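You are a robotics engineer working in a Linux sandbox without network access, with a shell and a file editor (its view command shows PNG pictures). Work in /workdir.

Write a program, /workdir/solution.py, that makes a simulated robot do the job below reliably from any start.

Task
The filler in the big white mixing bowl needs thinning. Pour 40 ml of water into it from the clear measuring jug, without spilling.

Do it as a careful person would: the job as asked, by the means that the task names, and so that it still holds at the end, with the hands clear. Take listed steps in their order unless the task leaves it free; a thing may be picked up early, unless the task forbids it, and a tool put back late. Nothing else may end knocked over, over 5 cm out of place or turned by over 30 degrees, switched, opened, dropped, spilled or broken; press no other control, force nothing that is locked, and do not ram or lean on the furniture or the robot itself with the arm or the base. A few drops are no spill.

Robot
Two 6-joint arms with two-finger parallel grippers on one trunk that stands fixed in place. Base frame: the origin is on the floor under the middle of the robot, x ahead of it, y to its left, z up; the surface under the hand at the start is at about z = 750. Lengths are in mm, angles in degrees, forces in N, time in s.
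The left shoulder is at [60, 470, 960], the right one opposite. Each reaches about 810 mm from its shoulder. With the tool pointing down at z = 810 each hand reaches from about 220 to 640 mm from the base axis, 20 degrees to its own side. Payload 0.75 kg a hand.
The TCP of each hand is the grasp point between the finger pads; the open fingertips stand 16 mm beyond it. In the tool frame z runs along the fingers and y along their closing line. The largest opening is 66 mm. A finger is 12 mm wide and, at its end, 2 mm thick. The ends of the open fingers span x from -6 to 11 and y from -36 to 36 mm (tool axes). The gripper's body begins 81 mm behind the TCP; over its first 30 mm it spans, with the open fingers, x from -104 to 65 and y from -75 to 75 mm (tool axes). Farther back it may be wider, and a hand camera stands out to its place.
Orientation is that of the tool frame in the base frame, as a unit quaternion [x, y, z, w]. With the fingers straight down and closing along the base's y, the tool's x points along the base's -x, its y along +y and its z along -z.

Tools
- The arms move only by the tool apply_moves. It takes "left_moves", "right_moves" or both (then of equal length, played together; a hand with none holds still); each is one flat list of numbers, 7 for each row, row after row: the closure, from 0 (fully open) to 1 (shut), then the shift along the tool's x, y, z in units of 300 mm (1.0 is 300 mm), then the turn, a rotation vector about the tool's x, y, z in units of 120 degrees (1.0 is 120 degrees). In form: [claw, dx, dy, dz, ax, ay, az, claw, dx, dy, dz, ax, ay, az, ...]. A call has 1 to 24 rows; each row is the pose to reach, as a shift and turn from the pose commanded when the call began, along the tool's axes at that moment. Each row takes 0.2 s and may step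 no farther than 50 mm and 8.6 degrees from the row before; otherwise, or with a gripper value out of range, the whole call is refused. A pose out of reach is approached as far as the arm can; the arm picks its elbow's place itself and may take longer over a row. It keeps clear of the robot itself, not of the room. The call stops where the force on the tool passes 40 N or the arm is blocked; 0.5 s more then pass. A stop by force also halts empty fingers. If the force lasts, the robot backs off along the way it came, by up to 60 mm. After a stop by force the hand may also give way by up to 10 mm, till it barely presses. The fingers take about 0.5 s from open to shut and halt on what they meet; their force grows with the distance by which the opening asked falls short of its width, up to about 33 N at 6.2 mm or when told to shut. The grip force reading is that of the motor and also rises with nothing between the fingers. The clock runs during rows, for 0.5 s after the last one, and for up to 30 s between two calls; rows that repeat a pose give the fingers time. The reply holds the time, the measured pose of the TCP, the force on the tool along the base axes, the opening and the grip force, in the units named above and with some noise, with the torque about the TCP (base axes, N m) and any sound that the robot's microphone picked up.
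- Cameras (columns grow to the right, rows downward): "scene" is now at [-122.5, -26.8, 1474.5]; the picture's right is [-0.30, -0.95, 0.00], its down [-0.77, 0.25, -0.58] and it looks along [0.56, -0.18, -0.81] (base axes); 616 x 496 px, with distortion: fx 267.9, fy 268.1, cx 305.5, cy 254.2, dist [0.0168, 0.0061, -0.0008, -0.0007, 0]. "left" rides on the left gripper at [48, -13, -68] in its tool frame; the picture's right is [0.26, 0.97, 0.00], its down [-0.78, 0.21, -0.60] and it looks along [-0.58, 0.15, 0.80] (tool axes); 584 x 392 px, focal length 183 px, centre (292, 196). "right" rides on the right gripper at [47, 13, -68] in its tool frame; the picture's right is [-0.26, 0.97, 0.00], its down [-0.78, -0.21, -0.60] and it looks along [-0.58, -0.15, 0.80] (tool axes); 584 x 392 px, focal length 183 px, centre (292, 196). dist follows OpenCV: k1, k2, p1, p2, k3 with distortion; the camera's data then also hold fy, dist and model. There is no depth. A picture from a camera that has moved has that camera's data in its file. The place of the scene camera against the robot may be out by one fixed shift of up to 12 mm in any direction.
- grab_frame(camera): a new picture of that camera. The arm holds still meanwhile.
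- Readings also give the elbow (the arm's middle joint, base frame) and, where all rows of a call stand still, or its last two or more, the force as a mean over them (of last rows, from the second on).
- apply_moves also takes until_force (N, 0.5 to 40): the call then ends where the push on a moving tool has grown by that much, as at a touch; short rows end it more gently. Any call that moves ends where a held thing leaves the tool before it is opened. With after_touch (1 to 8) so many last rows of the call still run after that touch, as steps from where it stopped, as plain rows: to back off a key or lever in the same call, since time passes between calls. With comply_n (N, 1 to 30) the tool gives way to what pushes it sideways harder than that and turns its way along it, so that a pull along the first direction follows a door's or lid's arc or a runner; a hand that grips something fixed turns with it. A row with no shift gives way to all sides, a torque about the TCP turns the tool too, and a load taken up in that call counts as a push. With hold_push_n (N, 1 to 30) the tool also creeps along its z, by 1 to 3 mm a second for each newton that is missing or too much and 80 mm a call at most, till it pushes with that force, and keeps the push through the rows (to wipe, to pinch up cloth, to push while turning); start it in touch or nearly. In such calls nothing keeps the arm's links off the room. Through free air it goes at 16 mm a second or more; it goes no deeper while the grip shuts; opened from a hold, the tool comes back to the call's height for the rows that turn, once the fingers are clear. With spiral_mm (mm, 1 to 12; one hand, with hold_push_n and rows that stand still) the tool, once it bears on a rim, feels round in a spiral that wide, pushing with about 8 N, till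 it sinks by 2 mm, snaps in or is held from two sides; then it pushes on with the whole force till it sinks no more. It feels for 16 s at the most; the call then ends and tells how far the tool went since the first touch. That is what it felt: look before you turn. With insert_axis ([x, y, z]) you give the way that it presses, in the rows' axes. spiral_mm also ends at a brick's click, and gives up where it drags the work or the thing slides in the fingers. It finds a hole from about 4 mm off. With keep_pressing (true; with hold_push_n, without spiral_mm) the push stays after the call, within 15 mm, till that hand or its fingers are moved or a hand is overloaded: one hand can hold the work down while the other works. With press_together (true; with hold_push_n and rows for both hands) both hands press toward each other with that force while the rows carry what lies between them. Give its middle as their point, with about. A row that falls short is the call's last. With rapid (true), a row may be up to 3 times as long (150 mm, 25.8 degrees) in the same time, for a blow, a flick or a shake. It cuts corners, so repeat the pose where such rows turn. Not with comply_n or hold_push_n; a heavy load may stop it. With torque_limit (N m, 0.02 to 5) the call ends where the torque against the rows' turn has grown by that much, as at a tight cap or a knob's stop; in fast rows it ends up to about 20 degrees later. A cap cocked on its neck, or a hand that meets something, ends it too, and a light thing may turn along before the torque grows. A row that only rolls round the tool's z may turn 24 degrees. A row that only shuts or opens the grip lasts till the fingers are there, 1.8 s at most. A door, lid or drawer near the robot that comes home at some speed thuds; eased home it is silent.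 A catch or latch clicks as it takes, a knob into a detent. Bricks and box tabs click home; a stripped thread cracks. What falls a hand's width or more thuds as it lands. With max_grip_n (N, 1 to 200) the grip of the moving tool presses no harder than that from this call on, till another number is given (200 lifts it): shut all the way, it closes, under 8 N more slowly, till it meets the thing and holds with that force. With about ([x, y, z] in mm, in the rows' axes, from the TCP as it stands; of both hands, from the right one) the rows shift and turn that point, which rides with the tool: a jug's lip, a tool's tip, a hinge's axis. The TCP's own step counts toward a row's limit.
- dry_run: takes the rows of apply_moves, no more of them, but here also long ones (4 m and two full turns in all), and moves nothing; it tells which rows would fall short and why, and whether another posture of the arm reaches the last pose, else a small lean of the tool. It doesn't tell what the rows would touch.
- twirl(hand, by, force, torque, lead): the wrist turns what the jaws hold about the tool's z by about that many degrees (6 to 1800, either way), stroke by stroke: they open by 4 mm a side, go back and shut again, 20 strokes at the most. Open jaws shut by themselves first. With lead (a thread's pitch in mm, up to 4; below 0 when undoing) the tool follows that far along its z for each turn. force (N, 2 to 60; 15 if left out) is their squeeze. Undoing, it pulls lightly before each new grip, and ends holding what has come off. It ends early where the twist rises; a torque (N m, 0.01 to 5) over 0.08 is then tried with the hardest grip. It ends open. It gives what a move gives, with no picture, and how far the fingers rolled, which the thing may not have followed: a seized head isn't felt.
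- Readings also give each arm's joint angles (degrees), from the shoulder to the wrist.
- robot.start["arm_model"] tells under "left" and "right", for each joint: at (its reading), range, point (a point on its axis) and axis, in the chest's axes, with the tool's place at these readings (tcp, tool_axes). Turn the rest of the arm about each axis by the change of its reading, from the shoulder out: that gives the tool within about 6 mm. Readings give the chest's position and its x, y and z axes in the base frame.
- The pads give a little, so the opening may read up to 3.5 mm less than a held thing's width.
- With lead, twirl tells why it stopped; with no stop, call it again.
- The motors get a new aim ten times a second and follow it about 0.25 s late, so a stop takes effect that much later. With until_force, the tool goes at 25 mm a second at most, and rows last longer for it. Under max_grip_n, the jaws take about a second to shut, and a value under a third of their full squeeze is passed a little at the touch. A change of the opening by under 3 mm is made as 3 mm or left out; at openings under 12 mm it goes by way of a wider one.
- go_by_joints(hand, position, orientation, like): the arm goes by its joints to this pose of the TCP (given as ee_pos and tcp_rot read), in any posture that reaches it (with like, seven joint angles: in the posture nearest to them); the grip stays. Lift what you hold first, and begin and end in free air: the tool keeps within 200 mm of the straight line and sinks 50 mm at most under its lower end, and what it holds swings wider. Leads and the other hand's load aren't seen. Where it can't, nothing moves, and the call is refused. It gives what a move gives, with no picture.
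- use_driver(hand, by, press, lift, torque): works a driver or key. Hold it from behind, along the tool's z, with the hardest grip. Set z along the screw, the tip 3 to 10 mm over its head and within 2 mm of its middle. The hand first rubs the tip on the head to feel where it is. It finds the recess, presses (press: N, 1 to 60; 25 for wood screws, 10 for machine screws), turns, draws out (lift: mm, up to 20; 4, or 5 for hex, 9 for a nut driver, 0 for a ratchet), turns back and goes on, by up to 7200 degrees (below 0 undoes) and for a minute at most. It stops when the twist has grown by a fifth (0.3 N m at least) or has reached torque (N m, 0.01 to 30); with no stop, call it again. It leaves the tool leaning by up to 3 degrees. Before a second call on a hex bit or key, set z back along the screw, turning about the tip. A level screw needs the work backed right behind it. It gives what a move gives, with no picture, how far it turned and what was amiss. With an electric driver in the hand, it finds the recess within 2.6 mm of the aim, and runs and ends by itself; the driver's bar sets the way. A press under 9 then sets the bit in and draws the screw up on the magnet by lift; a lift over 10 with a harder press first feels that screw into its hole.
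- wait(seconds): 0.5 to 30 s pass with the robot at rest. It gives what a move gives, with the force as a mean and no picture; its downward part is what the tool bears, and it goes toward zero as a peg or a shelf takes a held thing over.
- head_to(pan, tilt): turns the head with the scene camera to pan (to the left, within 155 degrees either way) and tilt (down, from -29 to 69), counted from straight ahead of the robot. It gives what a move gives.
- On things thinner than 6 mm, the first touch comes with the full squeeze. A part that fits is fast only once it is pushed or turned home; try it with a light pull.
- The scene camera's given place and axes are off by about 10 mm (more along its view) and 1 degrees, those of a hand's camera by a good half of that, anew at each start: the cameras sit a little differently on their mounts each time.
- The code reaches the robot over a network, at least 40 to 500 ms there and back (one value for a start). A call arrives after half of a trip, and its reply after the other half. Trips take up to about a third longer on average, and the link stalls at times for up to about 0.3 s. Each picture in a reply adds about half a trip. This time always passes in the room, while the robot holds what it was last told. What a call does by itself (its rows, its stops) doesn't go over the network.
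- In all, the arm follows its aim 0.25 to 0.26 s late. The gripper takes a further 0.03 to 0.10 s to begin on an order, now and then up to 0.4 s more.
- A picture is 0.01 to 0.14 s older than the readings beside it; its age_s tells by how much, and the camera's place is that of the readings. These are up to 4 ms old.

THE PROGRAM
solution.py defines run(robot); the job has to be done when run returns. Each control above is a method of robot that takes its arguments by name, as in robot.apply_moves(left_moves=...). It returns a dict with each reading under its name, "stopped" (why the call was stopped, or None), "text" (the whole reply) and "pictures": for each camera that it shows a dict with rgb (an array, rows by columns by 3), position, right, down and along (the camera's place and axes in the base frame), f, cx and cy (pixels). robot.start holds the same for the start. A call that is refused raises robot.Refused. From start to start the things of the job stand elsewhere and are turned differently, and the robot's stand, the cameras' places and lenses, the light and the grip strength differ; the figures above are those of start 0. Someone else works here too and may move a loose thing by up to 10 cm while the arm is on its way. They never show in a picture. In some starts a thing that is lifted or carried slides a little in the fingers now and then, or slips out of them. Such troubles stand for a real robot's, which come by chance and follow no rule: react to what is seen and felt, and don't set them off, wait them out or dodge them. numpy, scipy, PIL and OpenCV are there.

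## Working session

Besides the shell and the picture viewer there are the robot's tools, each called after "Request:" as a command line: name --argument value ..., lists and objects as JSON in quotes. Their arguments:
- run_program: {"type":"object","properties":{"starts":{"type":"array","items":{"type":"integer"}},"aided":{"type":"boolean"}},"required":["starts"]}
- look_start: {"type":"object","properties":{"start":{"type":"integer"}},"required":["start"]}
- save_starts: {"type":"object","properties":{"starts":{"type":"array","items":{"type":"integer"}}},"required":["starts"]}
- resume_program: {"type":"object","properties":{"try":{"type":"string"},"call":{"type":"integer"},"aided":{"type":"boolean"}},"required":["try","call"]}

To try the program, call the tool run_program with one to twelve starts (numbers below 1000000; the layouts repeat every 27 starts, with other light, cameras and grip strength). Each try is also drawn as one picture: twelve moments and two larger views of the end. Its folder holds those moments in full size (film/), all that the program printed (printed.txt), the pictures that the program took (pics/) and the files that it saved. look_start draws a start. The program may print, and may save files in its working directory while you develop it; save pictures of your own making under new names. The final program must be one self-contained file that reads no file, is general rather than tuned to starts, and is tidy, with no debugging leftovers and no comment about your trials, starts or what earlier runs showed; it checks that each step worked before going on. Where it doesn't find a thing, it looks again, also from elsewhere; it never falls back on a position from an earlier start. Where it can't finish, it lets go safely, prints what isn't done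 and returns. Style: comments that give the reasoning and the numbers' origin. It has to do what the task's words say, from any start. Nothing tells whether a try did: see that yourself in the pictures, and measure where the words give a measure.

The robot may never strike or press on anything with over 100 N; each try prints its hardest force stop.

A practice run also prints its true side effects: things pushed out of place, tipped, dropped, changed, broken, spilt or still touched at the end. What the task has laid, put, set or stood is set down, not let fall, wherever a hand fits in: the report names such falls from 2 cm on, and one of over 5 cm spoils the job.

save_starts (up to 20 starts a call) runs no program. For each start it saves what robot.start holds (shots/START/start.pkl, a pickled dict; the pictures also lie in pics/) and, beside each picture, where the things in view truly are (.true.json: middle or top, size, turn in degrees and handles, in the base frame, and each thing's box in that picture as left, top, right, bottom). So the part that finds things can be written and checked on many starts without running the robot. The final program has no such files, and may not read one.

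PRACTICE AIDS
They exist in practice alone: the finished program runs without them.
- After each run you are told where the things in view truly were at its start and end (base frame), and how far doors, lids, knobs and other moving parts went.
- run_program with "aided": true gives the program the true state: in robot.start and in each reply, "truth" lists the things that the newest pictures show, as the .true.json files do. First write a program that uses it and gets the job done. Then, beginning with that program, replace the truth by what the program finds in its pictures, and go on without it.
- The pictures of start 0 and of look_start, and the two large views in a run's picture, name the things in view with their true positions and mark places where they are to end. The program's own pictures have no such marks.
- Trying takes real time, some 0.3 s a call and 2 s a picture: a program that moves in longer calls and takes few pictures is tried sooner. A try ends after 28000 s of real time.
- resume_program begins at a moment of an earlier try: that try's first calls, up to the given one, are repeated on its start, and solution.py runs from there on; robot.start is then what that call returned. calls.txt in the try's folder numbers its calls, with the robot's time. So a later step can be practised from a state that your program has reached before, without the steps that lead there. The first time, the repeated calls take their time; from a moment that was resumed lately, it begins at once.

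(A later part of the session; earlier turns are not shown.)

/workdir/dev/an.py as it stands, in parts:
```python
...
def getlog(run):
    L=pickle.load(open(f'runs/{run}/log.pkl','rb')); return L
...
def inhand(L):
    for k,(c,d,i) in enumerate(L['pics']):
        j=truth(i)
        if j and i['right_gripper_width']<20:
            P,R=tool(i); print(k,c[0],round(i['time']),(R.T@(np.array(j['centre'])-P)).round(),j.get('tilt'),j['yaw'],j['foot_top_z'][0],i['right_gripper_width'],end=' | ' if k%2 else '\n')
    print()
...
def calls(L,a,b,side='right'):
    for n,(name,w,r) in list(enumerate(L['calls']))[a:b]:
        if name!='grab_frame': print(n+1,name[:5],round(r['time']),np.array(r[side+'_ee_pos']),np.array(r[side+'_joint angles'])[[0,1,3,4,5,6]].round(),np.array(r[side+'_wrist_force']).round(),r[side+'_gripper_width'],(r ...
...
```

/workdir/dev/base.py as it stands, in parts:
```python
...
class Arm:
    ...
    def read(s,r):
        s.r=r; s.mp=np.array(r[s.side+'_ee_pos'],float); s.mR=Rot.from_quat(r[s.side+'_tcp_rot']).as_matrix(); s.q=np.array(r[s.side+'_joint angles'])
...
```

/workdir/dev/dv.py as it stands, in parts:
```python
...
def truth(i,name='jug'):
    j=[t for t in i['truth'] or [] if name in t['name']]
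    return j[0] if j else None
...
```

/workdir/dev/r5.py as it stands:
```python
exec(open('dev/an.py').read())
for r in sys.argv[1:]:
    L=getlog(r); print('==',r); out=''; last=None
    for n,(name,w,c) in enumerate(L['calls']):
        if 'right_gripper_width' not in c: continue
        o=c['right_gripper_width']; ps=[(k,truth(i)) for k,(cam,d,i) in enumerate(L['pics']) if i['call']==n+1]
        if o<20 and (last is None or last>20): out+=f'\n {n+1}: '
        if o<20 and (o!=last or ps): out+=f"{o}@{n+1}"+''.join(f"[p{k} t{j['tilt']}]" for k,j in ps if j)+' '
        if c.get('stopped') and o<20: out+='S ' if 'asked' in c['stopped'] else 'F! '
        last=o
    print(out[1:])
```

Request:
run_program --starts '[227,4,242,134,216,303,307,314]' --aided true

```text
start 227: the program ran to its end; ended at 245 s after 146 calls; force stops 0; side effects: none; picture: runs/031_start227/film.png
truly, at the start (base frame, mm): measuring jug middle [369.0, 0.0, 822.0], turned -176.0 degrees; plastic mixing bowl middle [675.0, -94.0, 790.0], turned -90.0 degrees; tub lid middle [557.0, 133.0, 755.0], turned -90.0 degrees; plastic spoon middle [650.0, 109.0, 758.0], turned -72.0 degrees
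truly, at the end (base frame, mm): measuring jug middle [381.0, -30.0, 822.0], turned -142.0 degrees; plastic mixing bowl middle [675.0, -94.0, 790.0], turned -90.0 degrees
water 238.7 at 84

start 4: the program ran to its end; ended at 119 s after 64 calls; force stops 0; side effects: spilled 9 ml or g; water jug is still touched; something was spilt; picture: runs/031_start4/film.png
truly, at the start (base frame, mm): measuring jug middle [317.0, -160.0, 822.0], turned 117.0 degrees; plastic mixing bowl middle [625.0, -194.0, 790.0], turned -90.0 degrees; tub lid middle [507.0, 33.0, 755.0], turned -90.0 degrees; plastic spoon middle [600.0, 9.0, 758.0], turned -72.0 degrees
truly, at the end (base frame, mm): measuring jug middle [605.0, -161.0, 1067.0], turned 136.0 degrees; plastic mixing bowl middle [625.0, -194.0, 791.0], turned -90.0 degrees; tub lid middle [508.0, 33.0, 755.0], turned -90.0 degrees; plastic spoon middle [600.0, 9.0, 758.0], turned -72.0 degrees; plastic drop sheet middle [646.0, -62.0, 752.0], its own corners [[421.0, 288.0, 764.0], [432.0, -409.0, 756.0], [857.0, -402.0, 751.0], [809.0, 283.0, 757.0]], 100% lying open; filler tub middle [732.0, -13.0, 786.0], turned -76.0 degrees
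water 228.2 at 87
[('experiment', 980), ('handle', 701), ('<lambda>', 980), ('short_pour', 959), ('over_bowl', 837), ('go', 490), ('glide', 485), ('play', 467), ('call', 903)] RuntimeError('practice time limit')

start 242: the program ran to its end; ended at 251 s after 120 calls; force stops 1, the hardest at 40 N; side effects: water jug tipped; spilled 238 ml or g; something was spilt; picture: runs/031_start242/film.png
truly, at the start (base frame, mm): measuring jug middle [304.0, 40.0, 822.0], turned -82.0 degrees; plastic mixing bowl middle [625.0, -94.0, 790.0], turned -90.0 degrees; tub lid middle [507.0, 133.0, 755.0], turned -90.0 degrees; plastic spoon middle [600.0, 109.0, 758.0], turned -72.0 degrees
truly, at the end (base frame, mm): measuring jug middle [288.0, 66.0, 801.0], turned -142.0 degrees; plastic mixing bowl middle [625.0, -94.0, 791.0], turned -90.0 degrees; wooden tray middle [525.0, 625.0, 781.0], turned -90.0 degrees
water 251.5 at 97
Starting over, since the right arm was stopped (stopped in row 14 (right hand): the arm was blocked; the commanded pose is now the measured one).

start 134: the program ran to its end; ended at 255 s after 150 calls; force stops 1, the hardest at 40 N; side effects: spilled 8 ml or g; something was spilt; picture: runs/031_start134/film.png
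truly, at the start (base frame, mm): measuring jug middle [304.0, 39.0, 822.0], turned -82.0 degrees; plastic mixing bowl middle [625.0, -94.0, 790.0], turned -90.0 degrees; tub lid middle [507.0, 133.0, 755.0], turned -90.0 degrees
truly, at the end (base frame, mm): measuring jug middle [341.0, 53.0, 822.0], turned -139.0 degrees; plastic mixing bowl middle [625.0, -94.0, 791.0], turned -90.0 degrees; wooden tray middle [525.0, 625.0, 781.0], turned -90.0 degrees
water 223.6 at 81

start 216: the program ran to its end; ended at 272 s after 142 calls; force stops 0; side effects: spilled 8 ml or g; something was spilt; picture: runs/031_start216/film.png
truly, at the start (base frame, mm): measuring jug middle [326.0, -51.0, 822.0], turned 95.0 degrees; plastic mixing bowl middle [625.0, -94.0, 790.0], turned -90.0 degrees; tub lid middle [507.0, 133.0, 755.0], turned -90.0 degrees; plastic spoon middle [600.0, 109.0, 758.0], turned -72.0 degrees; plastic drop sheet middle [646.0, 38.0, 752.0], its own corners [[421.0, 388.0, 764.0], [432.0, -309.0, 756.0], [857.0, -302.0, 751.0], [809.0, 383.0, 757.0]], 100% lying open
truly, at the end (base frame, mm): measuring jug middle [326.0, -63.0, 822.0], turned -137.0 degrees; plastic mixing bowl middle [625.0, -94.0, 790.0], turned -90.0 degrees; wooden tray middle [525.0, 625.0, 781.0], turned -90.0 degrees; tub lid middle [507.0, 133.0, 755.0], turned -90.0 degrees
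water 239.7 at 95

start 303: the program ran to its end; ended at 253 s after 148 calls; force stops 0; side effects: none; picture: runs/031_start303/film.png
truly, at the start (base frame, mm): measuring jug middle [324.0, -166.0, 822.0], turned 107.0 degrees; plastic mixing bowl middle [625.0, -144.0, 790.0], turned -90.0 degrees; tub lid middle [507.0, 83.0, 755.0], turned -90.0 degrees; plastic spoon middle [600.0, 59.0, 758.0], turned -72.0 degrees
truly, at the end (base frame, mm): measuring jug middle [318.0, -164.0, 822.0], turned -133.0 degrees; plastic mixing bowl middle [625.0, -144.0, 790.0], turned -90.0 degrees; wooden tray middle [525.0, 575.0, 781.0], turned -90.0 degrees
water 183.9 at 91

start 307: the program ran to its end; ended at 267 s after 142 calls; force stops 0; side effects: none; picture: runs/031_start307/film.png
truly, at the start (base frame, mm): measuring jug middle [310.0, -62.0, 822.0], turned 100.0 degrees; plastic mixing bowl middle [625.0, -144.0, 790.0], turned -90.0 degrees; tub lid middle [507.0, 83.0, 755.0], turned -90.0 degrees; plastic spoon middle [600.0, 59.0, 758.0], turned -72.0 degrees; plastic drop sheet middle [646.0, -12.0, 752.0], its own corners [[421.0, 338.0, 764.0], [432.0, -359.0, 756.0], [857.0, -352.0, 751.0], [809.0, 333.0, 757.0]], 100% lying open
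truly, at the end (base frame, mm): measuring jug middle [344.0, -80.0, 822.0], turned -134.0 degrees; plastic mixing bowl middle [625.0, -144.0, 791.0], turned -90.0 degrees; wooden tray middle [525.0, 575.0, 781.0], turned -90.0 degrees
water 201.3 at 90

start 314: the program ran to its end; ended at 307 s after 143 calls; force stops 0; side effects: none; picture: runs/031_start314/film.png
truly, at the start (base frame, mm): measuring jug middle [302.0, 12.0, 822.0], turned 89.0 degrees; plastic mixing bowl middle [625.0, -94.0, 790.0], turned -90.0 degrees; tub lid middle [507.0, 133.0, 755.0], turned -90.0 degrees; plastic spoon middle [600.0, 109.0, 758.0], turned -72.0 degrees; plastic drop sheet middle [646.0, 38.0, 752.0], its own corners [[421.0, 388.0, 764.0], [432.0, -309.0, 756.0], [857.0, -302.0, 751.0], [809.0, 383.0, 757.0]], 100% lying open
truly, at the end (base frame, mm): measuring jug middle [331.0, -28.0, 822.0], turned -137.0 degrees; plastic mixing bowl middle [625.0, -94.0, 790.0], turned -90.0 degrees; tub lid middle [507.0, 133.0, 755.0], turned -90.0 degrees; wooden tray middle [525.0, 625.0, 781.0], turned -90.0 degrees
water 251.2 at 102
```

```bash
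cd /workdir; python dev/r5.py 031_start{227,4,242,134,216,303,307,314}; python dev/r3.py 031_start{227,4,242,134,216}
```

```text
== 031_start227
 20: 5.3@20 5.1@21 5.0@22 5.1@23 S 5.1@27[p5 t3] S 
 58: 3.9@58 3.1@59 3.1@63[p15 t38] 3.1@65[p16 t40] 3.1@67[p17 t41] 3.1@69[p18 t43] 3.1@71[p19 t45] 3.1@73[p20 t47] 3.1@75[p21 t50] 3.1@77[p22 t53] 3.1@79[p23 t57] 3.1@81[p24 t60] 3.1@83[p25 t55] 2.0@86 2.1@87 2.0@90[p26 t4] S 
 107: 3.9@107 3.4@108 2.6@109 2.6@112[p30 t37] 2.6@114[p31 t39] 2.6@116[p32 t40] 2.6@118[p33 t42] 2.6@120[p34 t44] 2.6@122[p35 t46] 2.6@124[p36 t50] 2.6@126[p37 t53] 2.6@128[p38 t57] 2.6@130[p39 t60] 2.6@132[p40 t54] 2.5@139[p41 t4] S 
== 031_start4
 16: 9.7@16 9.5@18 S 9.5@24[p4 t10] S 
 61: 4.1@61 3.8@62 2.9@64 
== 031_start242
 16: 5.6@16 5.4@17 5.5@18 S 5.5@23[p4 t4] S 
 55: 3.9@55 3.8@56 2.5@58 2.5@60[p15 t36] 2.5@62[p16 t38] 2.5@64[p17 t39] 2.4@66[p18 t41] 2.4@68[p19 t44] 2.4@70[p20 t45] 2.4@72[p21 t49] 2.4@74[p22 t53] 2.4@76[p23 t56] 2.4@78[p24 t59] 2.4@80[p25 t54] 2.1@83 2.9@84 2.8@85 2.7@87[p26 t3] S 
 103: 4.0@103 3.8@104 4.1@105 4.3@106 F! 12.9@107 F! 4.5@109 3.9@110 3.8@112 S 3.8@113[p30 t44] S 
== 031_start134
 16: 6.5@16 6.1@17 5.3@19 4.9@20 4.2@21 3.4@22 S 3.4@23[p4 t11] S 
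 57: 9.9@57 19.8@58 9.9@62 9.5@63 9.9@64 F! 9.9@69[p14 t53] 9.9@71[p15 t54] 9.9@73[p16 t54] 9.9@75[p17 t55] 9.9@77[p18 t56] 9.5@79[p19 t55] 9.5@81[p20 t57] 9.5@83[p21 t60] 9.5@85[p22 t56] S 9.5@93[p23 t34] S 
 112: 4.2@112 3.8@113 3.4@115 3.4@117[p28 t37] 3.4@119[p29 t39] 3.4@121[p30 t41] 3.4@123[p31 t42] 3.4@125[p32 t44] 3.4@127[p33 t46] 2.7@129[p34 t51] 2.3@131[p35 t54] 2.3@133[p36 t58] 2.3@135[p37 t60] 2.3@137[p38 t55] 1.9@141 1.9@143[p39 t7] S 
== 031_start216
 18: 5.9@18 5.0@21 3.6@22 S 3.6@26[p4 t7] S 
 55: 3.4@55 2.8@57 2.2@60[p14 t32] 2.2@62[p15 t33] 2.2@64[p16 t35] 2.2@66[p17 t37] 2.2@68[p18 t39] 2.2@70[p19 t41] 2.2@72[p20 t50] 2.2@74[p21 t53] 2.2@76[p22 t57] 2.2@78[p23 t60] 2.2@80[p24 t54] 1.7@83 1.7@86[p25 t7] S 
 103: 3.6@103 3.1@106 3.1@108[p29 t32] 3.1@110[p30 t34] 3.1@112[p31 t36] 3.1@114[p32 t37] 3.1@116[p33 t39] 3.1@118[p34 t41] 3.1@120[p35 t49] 3.1@122[p36 t53] 3.1@124[p37 t57] 3.1@126[p38 t60] 3.1@128[p39 t54] 3.1@135[p40 t6] S 
== 031_start303
 24: 6.1@24 5.8@27 4.8@28 4.4@31 S 4.4@32[p6 t6] S 
 62: 3.4@62 3.1@63 2.7@65 2.7@67[p16 t30] 2.7@69[p17 t31] 2.7@71[p18 t33] 2.7@73[p19 t35] 2.7@75[p20 t36] 2.7@77[p21 t38] 2.4@79[p22 t53] 2.4@81[p23 t55] 2.4@83[p24 t60] 2.4@85[p25 t62] 2.4@87[p26 t57] 2.0@89 2.0@93[p27 t9] S 
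 110: 4.1@110 3.1@113 3.1@115[p31 t29] 3.1@117[p32 t30] 2.7@119[p33 t32] 2.7@121[p34 t34] 2.7@123[p35 t36] 2.7@125[p36 t38] 2.7@127[p37 t53] 2.7@129[p38 t56] 2.7@131[p39 t60] 2.7@133[p40 t62] 2.7@135[p41 t57] 2.7@141[p42 t5] S 
== 031_start307
 17: 5.1@17 3.9@21 4.1@22 S 4.1@25[p5 t5] S 
 56: 3.9@56 3.2@58 2.8@59 2.8@61[p15 t34] 2.8@63[p16 t36] 2.8@65[p17 t37] 2.8@67[p18 t39] 2.8@69[p19 t41] 2.8@71[p20 t43] 2.8@73[p21 t51] 2.8@75[p22 t56] 2.8@77[p23 t59] 2.8@79[p24 t62] 2.8@81[p25 t56] 2.1@84 1.8@85 1.8@87[p26 t6] S 
 103: 3.5@103 3.2@104 2.3@106 2.3@108[p30 t34] 2.3@110[p31 t35] 2.3@112[p32 t37] 2.3@114[p33 t39] 2.3@116[p34 t41] 1.6@118[p35 t43] 1.6@120[p36 t52] 1.6@122[p37 t55] 1.6@124[p38 t59] 1.6@126[p39 t61] 1.6@128[p40 t56] 1.2@131 1.2@135[p41 t8] S 
== 031_start314
 15: 6.5@15 6.2@19 S S 6.2@24[p4 t4] S 
 54: 4.2@54 3.9@55 3.9@59[p14 t34] 3.9@61[p15 t35] 3.9@63[p16 t36] 3.9@65[p17 t38] 3.9@67[p18 t40] 3.9@69[p19 t42] 3.9@71[p20 t49] 3.9@73[p21 t53] 3.9@75[p22 t56] 3.9@77[p23 t60] 3.9@79[p24 t54] 3.6@82 3.9@83 3.6@84 3.9@85 3.6@86[p25 t1] S 
 104: 3.6@104 3.1@105 3.1@109[p29 t33] 3.1@111[p30 t34] 3.1@113[p31 t36] 3.1@115[p32 t38] 3.1@117[p33 t40] 3.1@119[p34 t42] 3.1@121[p35 t50] 3.1@123[p36 t53] 3.1@125[p37 t56] 3.1@127[p38 t59] 3.1@129[p39 t54] 3.1@136[p40 t1] S 
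== 031_start227
 g1 [5 1° bar[18,2,-6] rot[-2,3,-2] w5.1]
 g1 [16 35° bar[-3,-3,-28] rot[-1,5,-1] w3.1] [20 43° bar[1,-4,-28] rot[-4,4,-1] w3.1] [21 45° bar[0,-5,-28] rot[2,4,-1] w3.1] [22 49° bar[0,-4,-28] rot[-3,4,-1] w3.1] [23 52° bar[-1,-4,-28] rot[2,5,-1] w3.1] [24 56° bar[0,-3,-28] rot[-3,4,-1] w3.1] [25 51° bar[0,-4,-29] rot[1,4,-1] w3.1] [26 6° bar[10,3,-24] rot[-5,4,2] w2.0]
 g1 [31 35° bar[3,-2,-30] rot[-3,4,0] w2.6] [37 50° bar[6,-4,-30] rot[-5,4,0] w2.6] [38 54° bar[6,-3,-31] rot[0,3,0] w2.6] [41 5° bar[11,3,-21] rot[2,2,0] w2.5]
== 031_start4
 g1 [4 3° bar[24,-4,16] rot[-11,1,1] w9.5]
== 031_start242
 g-1 [4 1° bar[9,-2,-6] rot[0,3,-1] w5.5]
 g1 [16 34° bar[7,-1,-24] rot[-3,3,3] w2.5] [26 4° bar[7,-2,-27] rot[5,2,5] w2.7]
 g1 [30 4° bar[21,7,-37] rot[-39,-5,9] w3.8]
== 031_start134
 g-1 [4 1° bar[14,-2,-15] rot[10,2,-2] w3.4]
 g1 [15 36° bar[21,1,1] rot[-40,5,6] w9.9] [19 43° bar[21,1,3] rot[-35,5,5] w9.5]
 g1 [29 36° bar[4,-1,-20] rot[0,3,1] w3.4] [35 51° bar[7,0,-27] rot[-3,3,5] w2.3] [39 4° bar[9,-1,-31] rot[-5,2,5] w1.9]
== 031_start216
 g1 [4 2° bar[12,5,-14] rot[-5,0,6] w3.6]
 g1 [15 35° bar[17,6,-20] rot[-7,-2,6] w2.2] [21 55° bar[18,5,-19] rot[-12,-2,6] w2.2] [23 62° bar[19,5,-20] rot[-5,-1,6] w2.2] [25 4° bar[11,5,-26] rot[-5,0,8] w1.7]
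 g1 [30 35° bar[20,6,-14] rot[-8,-2,2] w3.1] [33 40° bar[20,7,-15] rot[1,-2,2] w3.1] [35 51° bar[21,7,-14] rot[-7,-2,2] w3.1] [40 4° bar[14,5,-16] rot[-5,0,3] w3.1]
```

View /workdir/runs/031_start242/film.png

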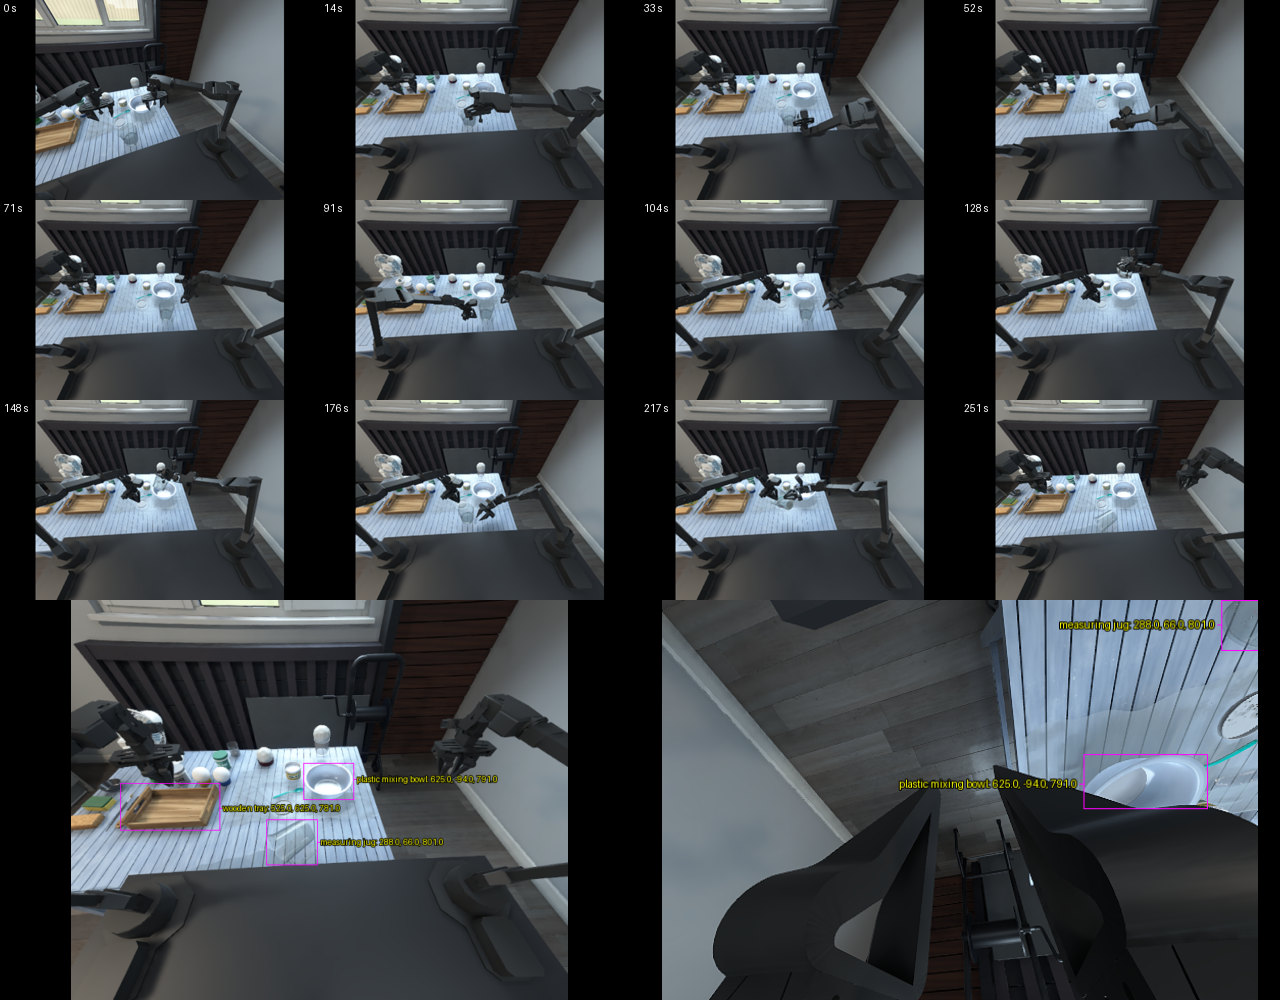

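```bash
cd /workdir; cat > dev/r6.py <<'E'
exec(open('dev/an.py').read())
L=getlog(sys.argv[1]); calls(L,int(sys.argv[2]),int(sys.argv[3]))
E
python dev/r6.py 031_start242 92 116; echo; python dev/r6.py 031_start134 48 68; ls runs/031_start216; cat runs/031_start216/printed.txt; head -5 runs/031_start216/calls.txt
```

```text
94 apply 185 [324.5 -46.4 988.5] [ 48.  28.  68.  27.  85. -90.] [14. 16.  1.] 29.6 
95 apply 189 [345.3 -68.  913.1] [  34.   39.   80.   60.   85. -122.] [1. 2. 4.] 29.6 
97 apply 193 [295.8 -25.3 880.7] [  42.   40.   86.   64.   76. -124.] [2. 1. 4.] 29.6 
98 apply 194 [293.7 -24.4 874.1] [  42.   41.   86.   64.   76. -125.] [4. 1. 5.] 29.6 
100 apply 197 [270.1  -4.3 857.6] [  46.   42.   86.   65.   72. -124.] [ -7. -11.   5.] 29.6 
101 apply 201 [259.6   8.5 834.4] [  45.   54.   83.   82.   83. -136.] [-10.  -8.   7.] 29.6 
102 apply 202 [252.4  14.5 833.3] [  46.   54.   82.   83.   83. -136.] [ -7. -10.   7.] 29.6 
103 apply 204 [252.6  15.5 833.1] [  46.   54.   82.   83.   83. -138.] [ -9. -10.   8.] 4.0 
104 apply 206 [251.2  14.2 841.7] [  46.   53.   83.   83.   83. -135.] [ 12.  12. -14.] 3.8 
105 apply 210 [251.4  15.6 967. ] [  46.   38.   84.   80.   85. -114.] [  3.   6. -20.] 4.1 
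106 apply 211 [280.5  36.8 972.1] [  46.   37.   84.   85.   77. -111.] [ 3.  4. -1.] 4.3 stopped in row 5 (right hand): the force on the to
107 apply 217 [ 348.2   64.2 1004.4] [  46.   33.   84.   94.   56. -103.] [ -1.  11. -13.] 12.9 
108 apply 220 [ 361.4   83.4 1004.7] [  49.   32.   84.   98.   44. -100.] [-0.  2.  0.] 12.9 stopped in row 14 (right hand): the arm was blocke
109 apply 224 [264.7  14.  992. ] [  45.   32.   89.   84.   79. -120.] [ 16.  20. -12.] 4.5 
110 apply 226 [256.8  12.2 911.7] [  46.   41.   92.   86.   79. -135.] [-0. -2.  2.] 3.9 
111 apply 228 [255.   10.8 879.8] [  46.   45.   92.   87.   79. -139.] [-8. -9.  3.] 3.9 
112 apply 230 [257.   13.7 854.6] [  46.   48.   90.   88.   78. -143.] [-1. -1. -1.] 3.8 stopped in row 8 (right hand): the force on the to
113 apply 231 [257.5  14.1 855.1] [  46.   48.   90.   88.   78. -143.] [-4. -5.  3.] 3.8 stopped in row 3 (right hand): the force on the to
115 apply 234 [257.3  14.2 855.2] [  46.   48.   90.   88.   78. -142.] [-4. -4.  2.] 29.8 
116 apply 236 [290.6 -26.2 853.3] [  39.   48.   90.   83.   83. -143.] [ 8.  7. -7.] 29.8 

50 apply 97 [ 181.3 -169.4  857.5] [  36.   15.  144.   88.   60. -156.] [-5. -6.  6.] 30.0 
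51 apply 99 [ 178.3 -161.2  850.1] [  36.   21.  143.   93.   65. -163.] [-6. -2.  7.] 30.0 
52 apply 100 [ 178.5 -161.1  850.2] [  36.   21.  143.   93.   65. -163.] [-5. -3.  8.] 30.0 
53 apply 102 [ 178.9 -162.6  848.8] [  35.   24.  143.   93.   68. -166.] [-6. -3.  6.] 30.0 
54 apply 102 [ 179.1 -162.6  848.9] [  35.   24.  143.   93.   68. -166.] [-6. -2.  7.] 30.0 
55 apply 103 [ 179.4 -162.5  848.9] [  35.   24.  143.   93.   68. -166.] [-6. -2.  6.] 30.0 
56 apply 105 [ 181.8 -165.5  848.7] [  33.   26.  142.   93.   71. -168.] [-6. -2.  8.] 30.0 
57 apply 106 [ 182.5 -165.   849.5] [  33.   26.  142.   93.   71. -168.] [-7. -2.  7.] 9.9 
58 apply 108 [ 182.3 -165.2  849.5] [  33.   26.  142.   93.   71. -168.] [-2.  0.  1.] 19.8 
59 apply 109 [ 183.5 -164.4  849.6] [  33.   26.  142.   94.   71. -168.] [-2. -2.  5.] 19.8 
60 apply 110 [ 183.4 -164.4  849.6] [  33.   26.  142.   93.   71. -168.] [-3. -3.  7.] 19.8 
61 apply 111 [ 183.4 -164.4  849.5] [  33.   26.  142.   93.   71. -168.] [-2. -2.  6.] 19.8 
62 apply 112 [ 183.2 -164.3  849.5] [  33.   26.  142.   94.   71. -169.] [-2. -2.  8.] 9.9 
63 apply 116 [ 174.4 -129.5  862.4] [  44.   16.  141.   98.   57. -154.] [ 14.  -8. -18.] 9.5 
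64 apply 119 [100.2  -9.9 924.3] [  69.   12.  126.  102.   42. -131.] [ 1. -5. -9.] 9.9 
65 apply 122 [297.4 120.9 939.7] [  63.   32.   91.  114.   18. -120.] [ 5. 11. -1.] 9.9 stopped in row 12 (right hand): the force on the t
66 apply 127 [ 439.2   30.1 1016.3] [ 46.  24.  90.  92.  20. -90.] [  1.   3. -11.] 9.9 
67 apply 132 [ 554.2  -51.  1111.7] [ 33.  23.  75.  68.  26. -58.] [-9. -4. -8.] 9.9 
68 apply 134 [ 541.9  -40.8 1129.2] [ 33.  23.  73.  71.  31. -41.] [-3. -0. -7.] 9.9 
calls.txt
film
film.png
log.pkl
pics
printed.txt
solution.py
water 239.7 at 95
1 3.3 s apply_moves
2 6.1 s apply_moves
3 7.4 s head_to
4 7.6 s grab_frame
5 13.8 s apply_moves
```

```bash
cd /workdir; python dev/r6.py 031_start134 14 50; python - <<'E'
exec(open('dev/an.py').read())
L=getlog('031_start134')
for k,(c,d,i) in enumerate(L['pics'][:16]):
    j=truth(i); print(k,c,i['call'],j and (j['centre'],j['yaw'],j.get('tilt')))
print([(c,a) for c,p,a in L['notes'] if a[0] in('stand','touch')])
E
```

```text
15 apply 30 [319.  -33.4 840.7] [ 80.  40. 104. -94.  64. 141.] [-3. -8.  7.] 30.0 
16 apply 32 [319.7 -33.2 840.9] [ 80.  41. 104. -94.  64. 141.] [-2. -8.  6.] 6.5 
17 apply 34 [319.  -35.4 852.3] [ 80.  39. 104. -92.  64. 137.] [  2.  13. -13.] 6.1 
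18 apply 37 [318.5 -33.7 994.6] [ 80.  21. 101. -81.  65. 112.] [  2.   1. -14.] 6.1 
19 apply 41 [ 285.2 -158.1 1017.6] [ 75.  31.  80. -53. 119. 128.] [ -4. -17.  -4.] 5.3 
20 apply 43 [ 288.1 -158.4  914. ] [ 75.  40.  84. -48. 110. 140.] [-1. -0.  3.] 4.9 
21 apply 45 [ 287.4 -158.8  884.4] [ 75.  44.  84. -47. 108. 143.] [-3. -9.  2.] 4.2 
22 apply 47 [ 287.6 -160.3  854.1] [ 75.  48.  84. -46. 106. 146.] [-1. -4. -1.] 3.4 stopped in row 8 (right hand): the force on the to
23 apply 48 [ 287.7 -160.2  853.6] [ 75.  48.  84. -46. 106. 147.] [-1. -4.  0.] 3.4 stopped in row 3 (right hand): the force on the to
25 apply 50 [ 287.6 -160.   853.6] [ 75.  48.  84. -46. 106. 147.] [-1. -4. -0.] 30.4 
26 apply 52 [ 261.  -112.2  862.5] [ 79.  53.  70. -45. 113. 144.] [ -2. -18.   5.] 30.4 
27 apply 54 [ 255.2 -110.5  974.7] [ 80.  43.  68. -51. 124. 132.] [ 0. -0. -9.] 30.4 
28 apply 59 [ 417.5 -138.6  981.8] [ 39.  13.  92.  10.  55. -50.] [ 0.  1. -9.] 66.1 
29 apply 61 [ 399.6 -192.8  998.1] [ 31.  13.  87.  18.  76. -77.] [-0.  2. -6.] 66.1 
31 apply 67 [ 399.8 -192.8  999.9] [ 31.  12.  87.  18.  76. -77.] [ 2.  2. -4.] 66.1 
33 apply 70 [ 400.  -193.  1000.6] [ 31.  12.  87.  18.  76. -77.] [ 3.  2. -3.] 66.1 
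35 apply 72 [ 400.  -193.1 1000.9] [ 31.  12.  87.  18.  76. -77.] [ 4.  1. -2.] 66.1 
37 apply 74 [ 400.  -192.8 1001. ] [ 31.  12.  87.  18.  76. -77.] [ 3.  2. -1.] 66.1 
39 apply 76 [ 400.1 -192.8 1001.3] [ 31.  12.  87.  18.  76. -77.] [ 3.  3. -2.] 66.1 
41 apply 78 [ 400.  -193.1 1001.8] [ 31.  12.  87.  18.  76. -77.] [ 3.  2. -2.] 66.1 
43 apply 81 [ 400.  -193.1 1002.2] [ 31.  12.  87.  18.  76. -77.] [ 3.  2. -1.] 66.1 
44 apply 83 [ 220.8 -229.   997.6] [ 38. -16. 123.  28.  70. -89.] [10.  8.  1.] 30.0 
45 apply 87 [ 237.5 -252.6  909. ] [  13.    7.  138.   62.   75. -147.] [-2.  3.  5.] 30.0 
47 apply 93 [ 199.2 -193.4  879.2] [  29.   10.  144.   80.   63. -152.] [ 3. -2.  6.] 30.0 
48 apply 94 [ 196.2 -194.7  873.6] [  29.   11.  144.   80.   62. -153.] [-1. -1.  6.] 30.0 
50 apply 97 [ 181.3 -169.4  857.5] [  36.   15.  144.   88.   60. -156.] [-5. -6.  6.] 30.0 
0 scene 3 ([304.0, 39.0, 822.0], -82.0, 0)
1 right 5 ([304.0, 39.0, 822.0], -82.0, 0)
2 right 8 ([304.0, 39.0, 822.0], -82.0, 0)
3 right 11 ([304.0, 39.0, 822.0], -82.0, 0)
4 right 23 ([346.0, -103.0, 831.0], -150.0, 11)
5 right 29 ([257.0, -125.0, 822.0], -155.0, 0)
6 left 31 ([257.0, -125.0, 822.0], -155.0, 0)
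7 left 33 ([257.0, -125.0, 822.0], -155.0, 0)
8 left 35 ([257.0, -125.0, 822.0], -155.0, 0)
9 left 37 ([257.0, -125.0, 822.0], -155.0, 0)
10 left 39 ([257.0, -125.0, 822.0], -155.0, 0)
11 left 41 ([257.0, -125.0, 822.0], -155.0, 0)
12 right 45 ([257.0, -125.0, 822.0], -155.0, 0)
13 right 48 ([257.0, -125.0, 822.0], -155.0, 0)
14 scene 69 ([573.0, -75.0, 1059.0], 147.0, 53)
15 right 71 ([570.0, -71.0, 1051.0], 148.0, 54)
[(6, ('stand', array([ 360.7, -101.5,  750. ]), 32)), (24, ('touch', np.float64(12.700000000000045))), (43, ('stand', array([340.7,  58.5, 750. ]), 40)), (94, ('touch', np.float64(24.899999999999977))), (101, ('stand', array([340.7,  58.5, 750. ]), 40)), (144, ('touch', np.float64(7.099999999999909)))]
```

View /workdir/runs/031_start134/film.png

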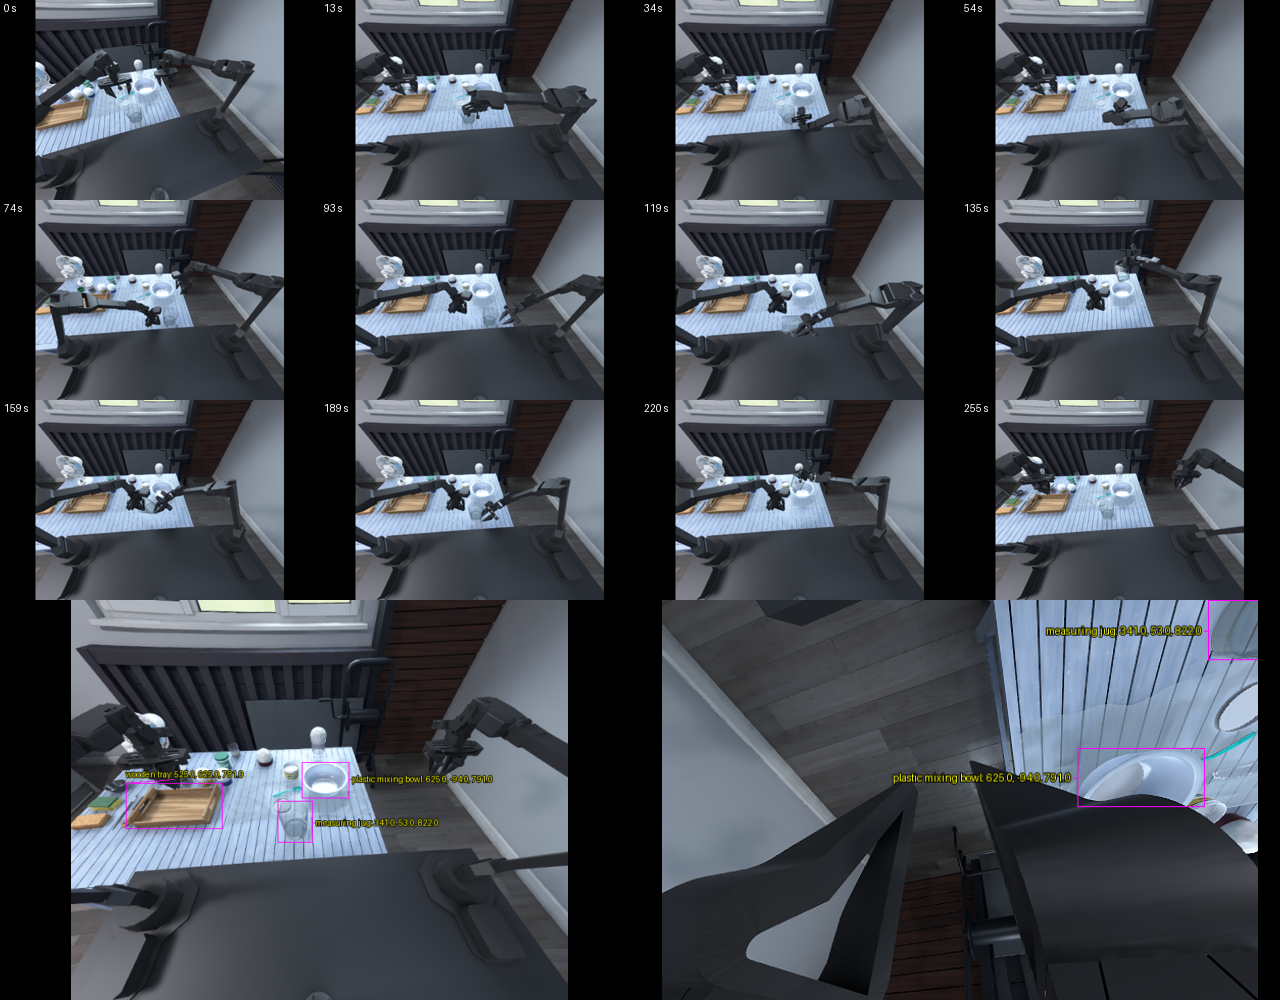

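```bash
cd /workdir; ls runs/031_start134/film; python - <<'E'
exec(open('dev/an.py').read())
import glob
for run in sorted(glob.glob('runs/0[123]*_start*/log.pkl')):
    run=run.split('/')[1]
    try: L=getlog(run); L['pics']
    except Exception: continue
    last=None; out=''
    for k,(c,d,i) in enumerate(L['pics']):
        try: j=truth(i)
        except Exception: continue
        if not j: continue
        held=i['right_gripper_width']<20
        if last is not None and not held:
            dist=np.linalg.norm(np.subtract(j['centre'],last[1]['centre'])[:2])
            if dist>22 and last[1]['centre'][2]<840 and k-last[0]<=2: out+=f" p{last[0]}{'H' if last[2] else ''}->{k} {last[1]['centre']} t{last[1].get('tilt')} -> {j['centre']} yaw {last[1]['yaw']}->{j['yaw']};"
        last=k,j,held
    if out: print(run,out)
E
python - <<'E'
import cv2,glob,numpy as np
fs=sorted(glob.glob('/workdir/runs/031_start134/film/*'))
ims=[cv2.resize(cv2.imread(f)[130:360,170:460],None,fx=2,fy=2,interpolation=cv2.INTER_CUBIC) for f in fs[2:6]]
cv2.imwrite('/workdir/dev/m.png',np.vstack([np.hstack(ims[:2]),np.hstack(ims[2:])]))
E
```

```text
00_0s.png
01_13s.png
02_34s.png
03_54s.png
04_74s.png
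05_93s.png
06_119s.png
07_135s.png
08_159s.png
09_189s.png
10_220s.png
11_255s.png
019_start125  p14->15 [324.0, -3.0, 835.0] t13 -> [302.0, -15.0, 822.0] yaw -140.0->-137.0;
019_start134  p31H->32 [316.0, -320.0, 825.0] t14 -> [589.0, -4.0, 821.0] yaw -124.0->-32.0;
031_start134  p4H->5 [346.0, -103.0, 831.0] t11 -> [257.0, -125.0, 822.0] yaw -150.0->-155.0; p23H->24 [338.0, 40.0, 838.0] t34 -> [318.0, -16.0, 822.0] yaw -138.0->-155.0;
```

View /workdir/dev/m.png

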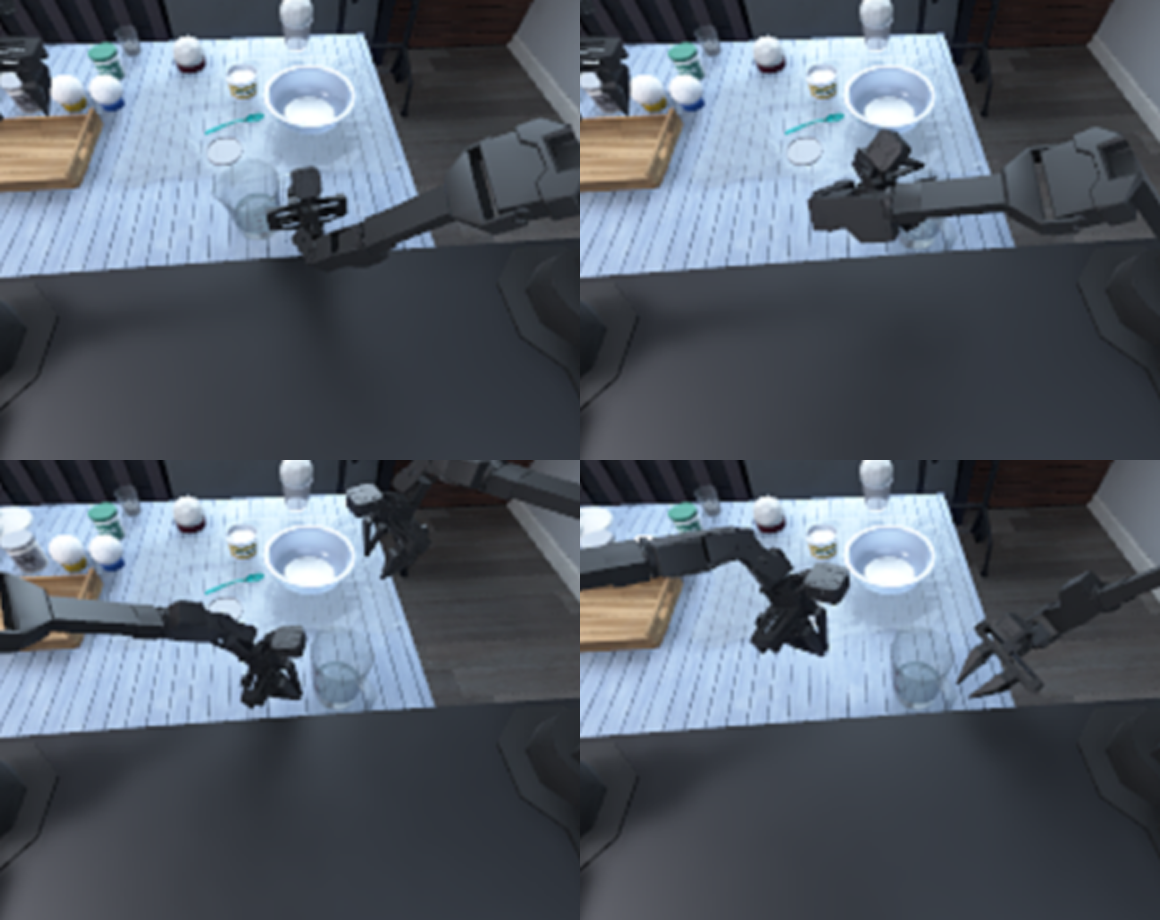

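View /workdir/runs/031_start216/film.png

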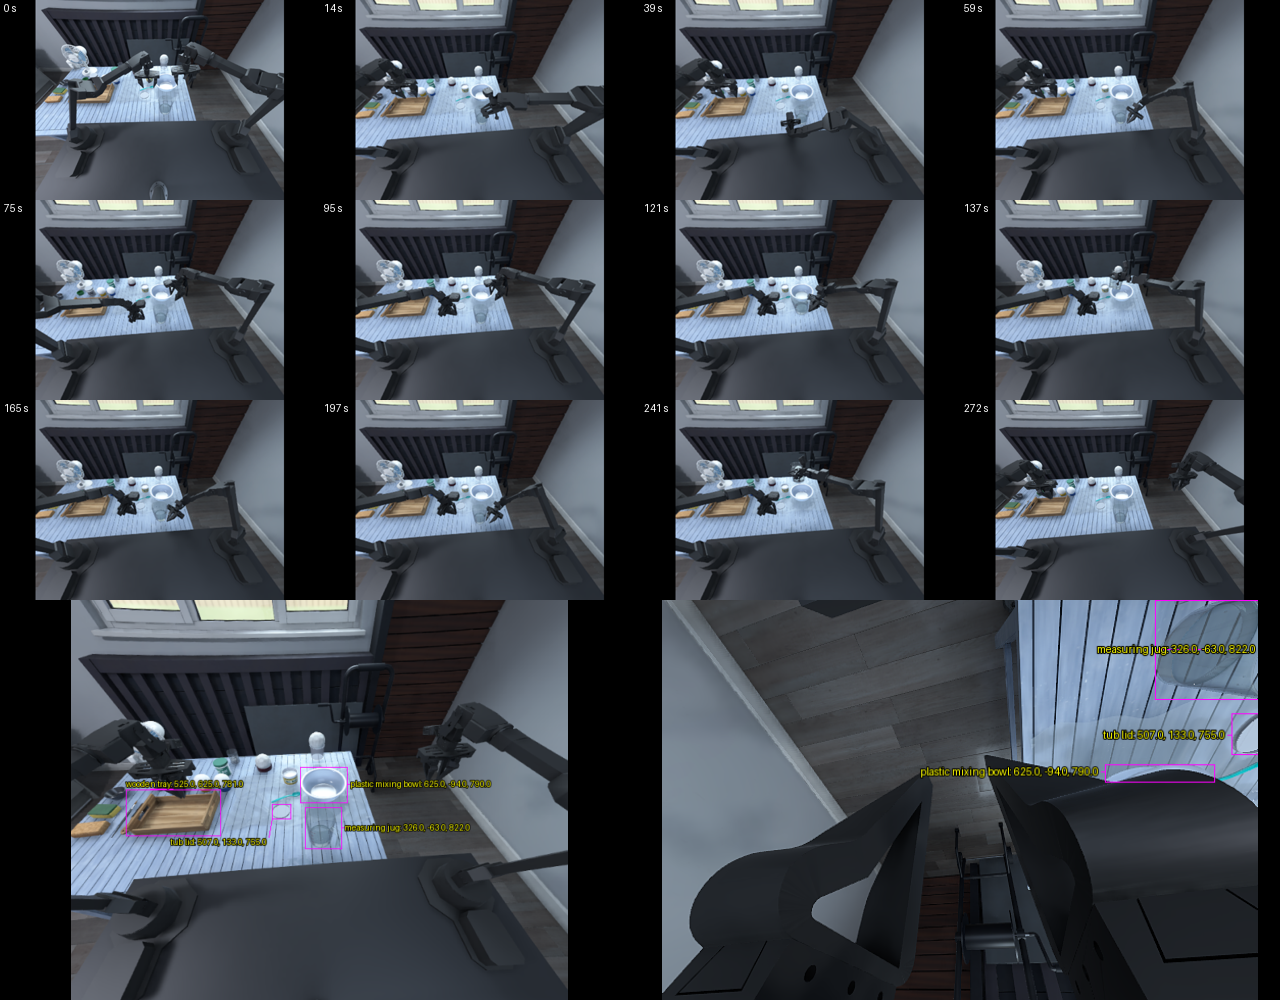

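```bash
cd /workdir; python dev/r6.py 031_start216 14 32;  python dev/r6.py 031_start216 53 60; python dev/r6.py 031_start216 80 92; ls -l --time-style=full-iso runs/031_start216/pics | awk '{print $7,$9}' | grep png | head -60 | cut -c1-8,19-40 | tr '\n' ' '
```

```text
15 apply 34 [314.9  25.7 832.2] [ 82.  51.  82. -82.  69. 132.] [ -0. -15.   5.] 30.0 
16 apply 36 [321.7  25.3 830.3] [ 81.  51.  82. -82.  68. 132.] [ -4. -15.   6.] 30.0 
17 apply 37 [325.3  25.9 829.1] [ 81.  52.  81. -83.  68. 132.] [ -4. -16.   7.] 30.0 
18 apply 38 [326.2  26.6 829.1] [ 81.  52.  81. -83.  68. 131.] [-2. -8.  6.] 5.9 
19 apply 40 [326.9  24.8 832.5] [ 81.  51.  81. -82.  68. 129.] [  2.  16. -14.] 5.9 
20 apply 44 [325.6  29.1 977.6] [ 81.  36.  78. -75.  72. 110.] [  1.   4. -13.] 5.9 
21 apply 48 [ 368.    97.1 1100.7] [62. 21. 77. -1. 14.  2.] [ -0.   3. -11.] 5.0 
22 apply 52 [ 255.9 -104.2 1001.5] [  35.   16.  108.   70.   84. -122.] [ 6.  7. -4.] 3.6 
23 apply 55 [ 256.  -103.2  904.8] [  35.   28.  111.   72.   79. -138.] [ 2. -0.  2.] 3.6 
24 apply 56 [ 255.9 -102.6  874.2] [  35.   32.  111.   74.   77. -142.] [3. 1. 2.] 3.6 
25 apply 59 [ 253.9 -103.8  849.6] [  35.   36.  111.   75.   76. -147.] [ 1. -0. -2.] 3.6 stopped in row 7 (right hand): the force on the to
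26 apply 60 [ 254.  -103.7  849.2] [  35.   36.  111.   75.   76. -147.] [-4. -3.  1.] 3.6 stopped in row 3 (right hand): the force on the to
28 apply 62 [ 254.8 -103.1  848.9] [  35.   36.  111.   75.   76. -147.] [ 2.  0. -2.] 29.7 
29 apply 64 [ 289.5 -143.9  854.5] [  28.   36.  109.   68.   81. -147.] [-9. -2.  2.] 29.7 
30 apply 66 [ 295.5 -151.5  971.9] [  26.   20.  107.   66.   89. -130.] [-1.  1. -8.] 29.7 
31 apply 69 [ 373.2 -151.8  992.9] [ 38.  14.  87.  17.  74. -70.] [ 1. -0. -8.] 65.8 
54 apply 114 [ 261.6 -107.8  839.1] [  33.   45.  106.   78.   88. -151.] [-2. -5.  6.] 29.7 
55 apply 116 [ 261.2 -106.9  839.1] [  33.   45.  106.   78.   88. -151.] [-2. -4.  6.] 3.4 
56 apply 118 [ 257.5 -108.6  850.8] [  33.   43.  107.   77.   88. -147.] [  6.   4. -16.] 3.4 
57 apply 121 [ 257.3 -107.3  999.5] [  33.   22.  107.   77.   93. -126.] [ -0.   1. -14.] 2.8 
58 apply 126 [ 537.4   -7.6 1118.4] [ 39.  25.  76.  96.  17. -83.] [-12. -12.  -2.] 2.8 
59 apply 128 [ 532.7   -1.1 1134.5] [ 39.  25.  74.  89.  19. -58.] [-14. -11.  -5.] 2.8 
60 apply 130 [ 532.8    0.8 1144.8] [ 39.  25.  73.  89.  19. -59.] [-12.  -8.  -4.] 2.2 
82 apply 156 [ 543.6    0.3 1096.3] [ 39.  28.  75.  96.  16. -86.] [  4.   2. -11.] 2.2 
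83 apply 161 [ 252.1  -97.5 1007.4] [  35.   19.  109.   80.   89. -129.] [ 13.  11. -10.] 1.7 
84 apply 164 [ 248.  -100.5  916.2] [  35.   31.  112.   80.   86. -146.] [-2. -3.  2.] 1.7 
85 apply 165 [ 247.7 -100.7  888.1] [  35.   35.  112.   80.   86. -149.] [-10.  -8.   4.] 1.7 
86 apply 168 [249.8 -99.1 842.5] [  35.   43.  110.   81.   85. -157.] [-0. -0. -2.] 1.7 stopped in row 12 (right hand): the force on the t
88 apply 170 [250.  -99.4 842.5] [  35.   43.  110.   81.   85. -156.] [-4. -3.  0.] 29.7 
89 apply 172 [ 283.2 -140.8  847.3] [  27.   43.  108.   75.   89. -155.] [-6. -1. -1.] 29.7 
90 apply 174 [ 292.1 -148.6  967.3] [  25.   26.  109.   74.   95. -137.] [ 4.  3. -8.] 29.7 
91 apply 178 [ 372.4 -152.   995.7] [ 38.  14.  86.  17.  76. -70.] [ 1.  0. -8.] 65.8 
00:00:00 000_left.png 00:00:00 000_right.png 00:00:00 000_scene.png 00:00:00 005_scene.png 00:00:00 008_right.png 00:00:00 012_right.png 00:00:00 016_right.png 00:00:00 036_right.png 00:00:00 043_right.png 00:00:00 046_left.png 00:00:00 048_left.png 00:00:00 051_left.png 00:00:00 053_left.png 00:00:00 056_left.png 00:00:00 058_left.png 00:00:00 064_right.png 00:00:00 068_right.png 00:00:00 081_scene.png 00:00:00 083_right.png 00:00:00 085_right.png 00:00:00 087_right.png 00:00:00 090_right.png 00:00:00 092_right.png 00:00:00 094_right.png 00:00:00 097_right.png 00:00:00 099_right.png 00:00:00 101_right.png 00:00:00 103_right.png 00:00:00 111_right.png 00:00:00 117_right.png 00:00:00 121_right.png 00:00:00 125_right.png 00:00:00 137_scene.png 00:00:00 139_right.png 00:00:00 141_right.png 00:00:00 143_right.png 00:00:00 145_right.png 00:00:00 147_right.png 00:00:00 150_right.png 00:00:00 152_right.png 00:00:00 154_right.png 00:00:00 156_right.png 00:00:00 158_right.png 00:00:00 167_right.png 
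```

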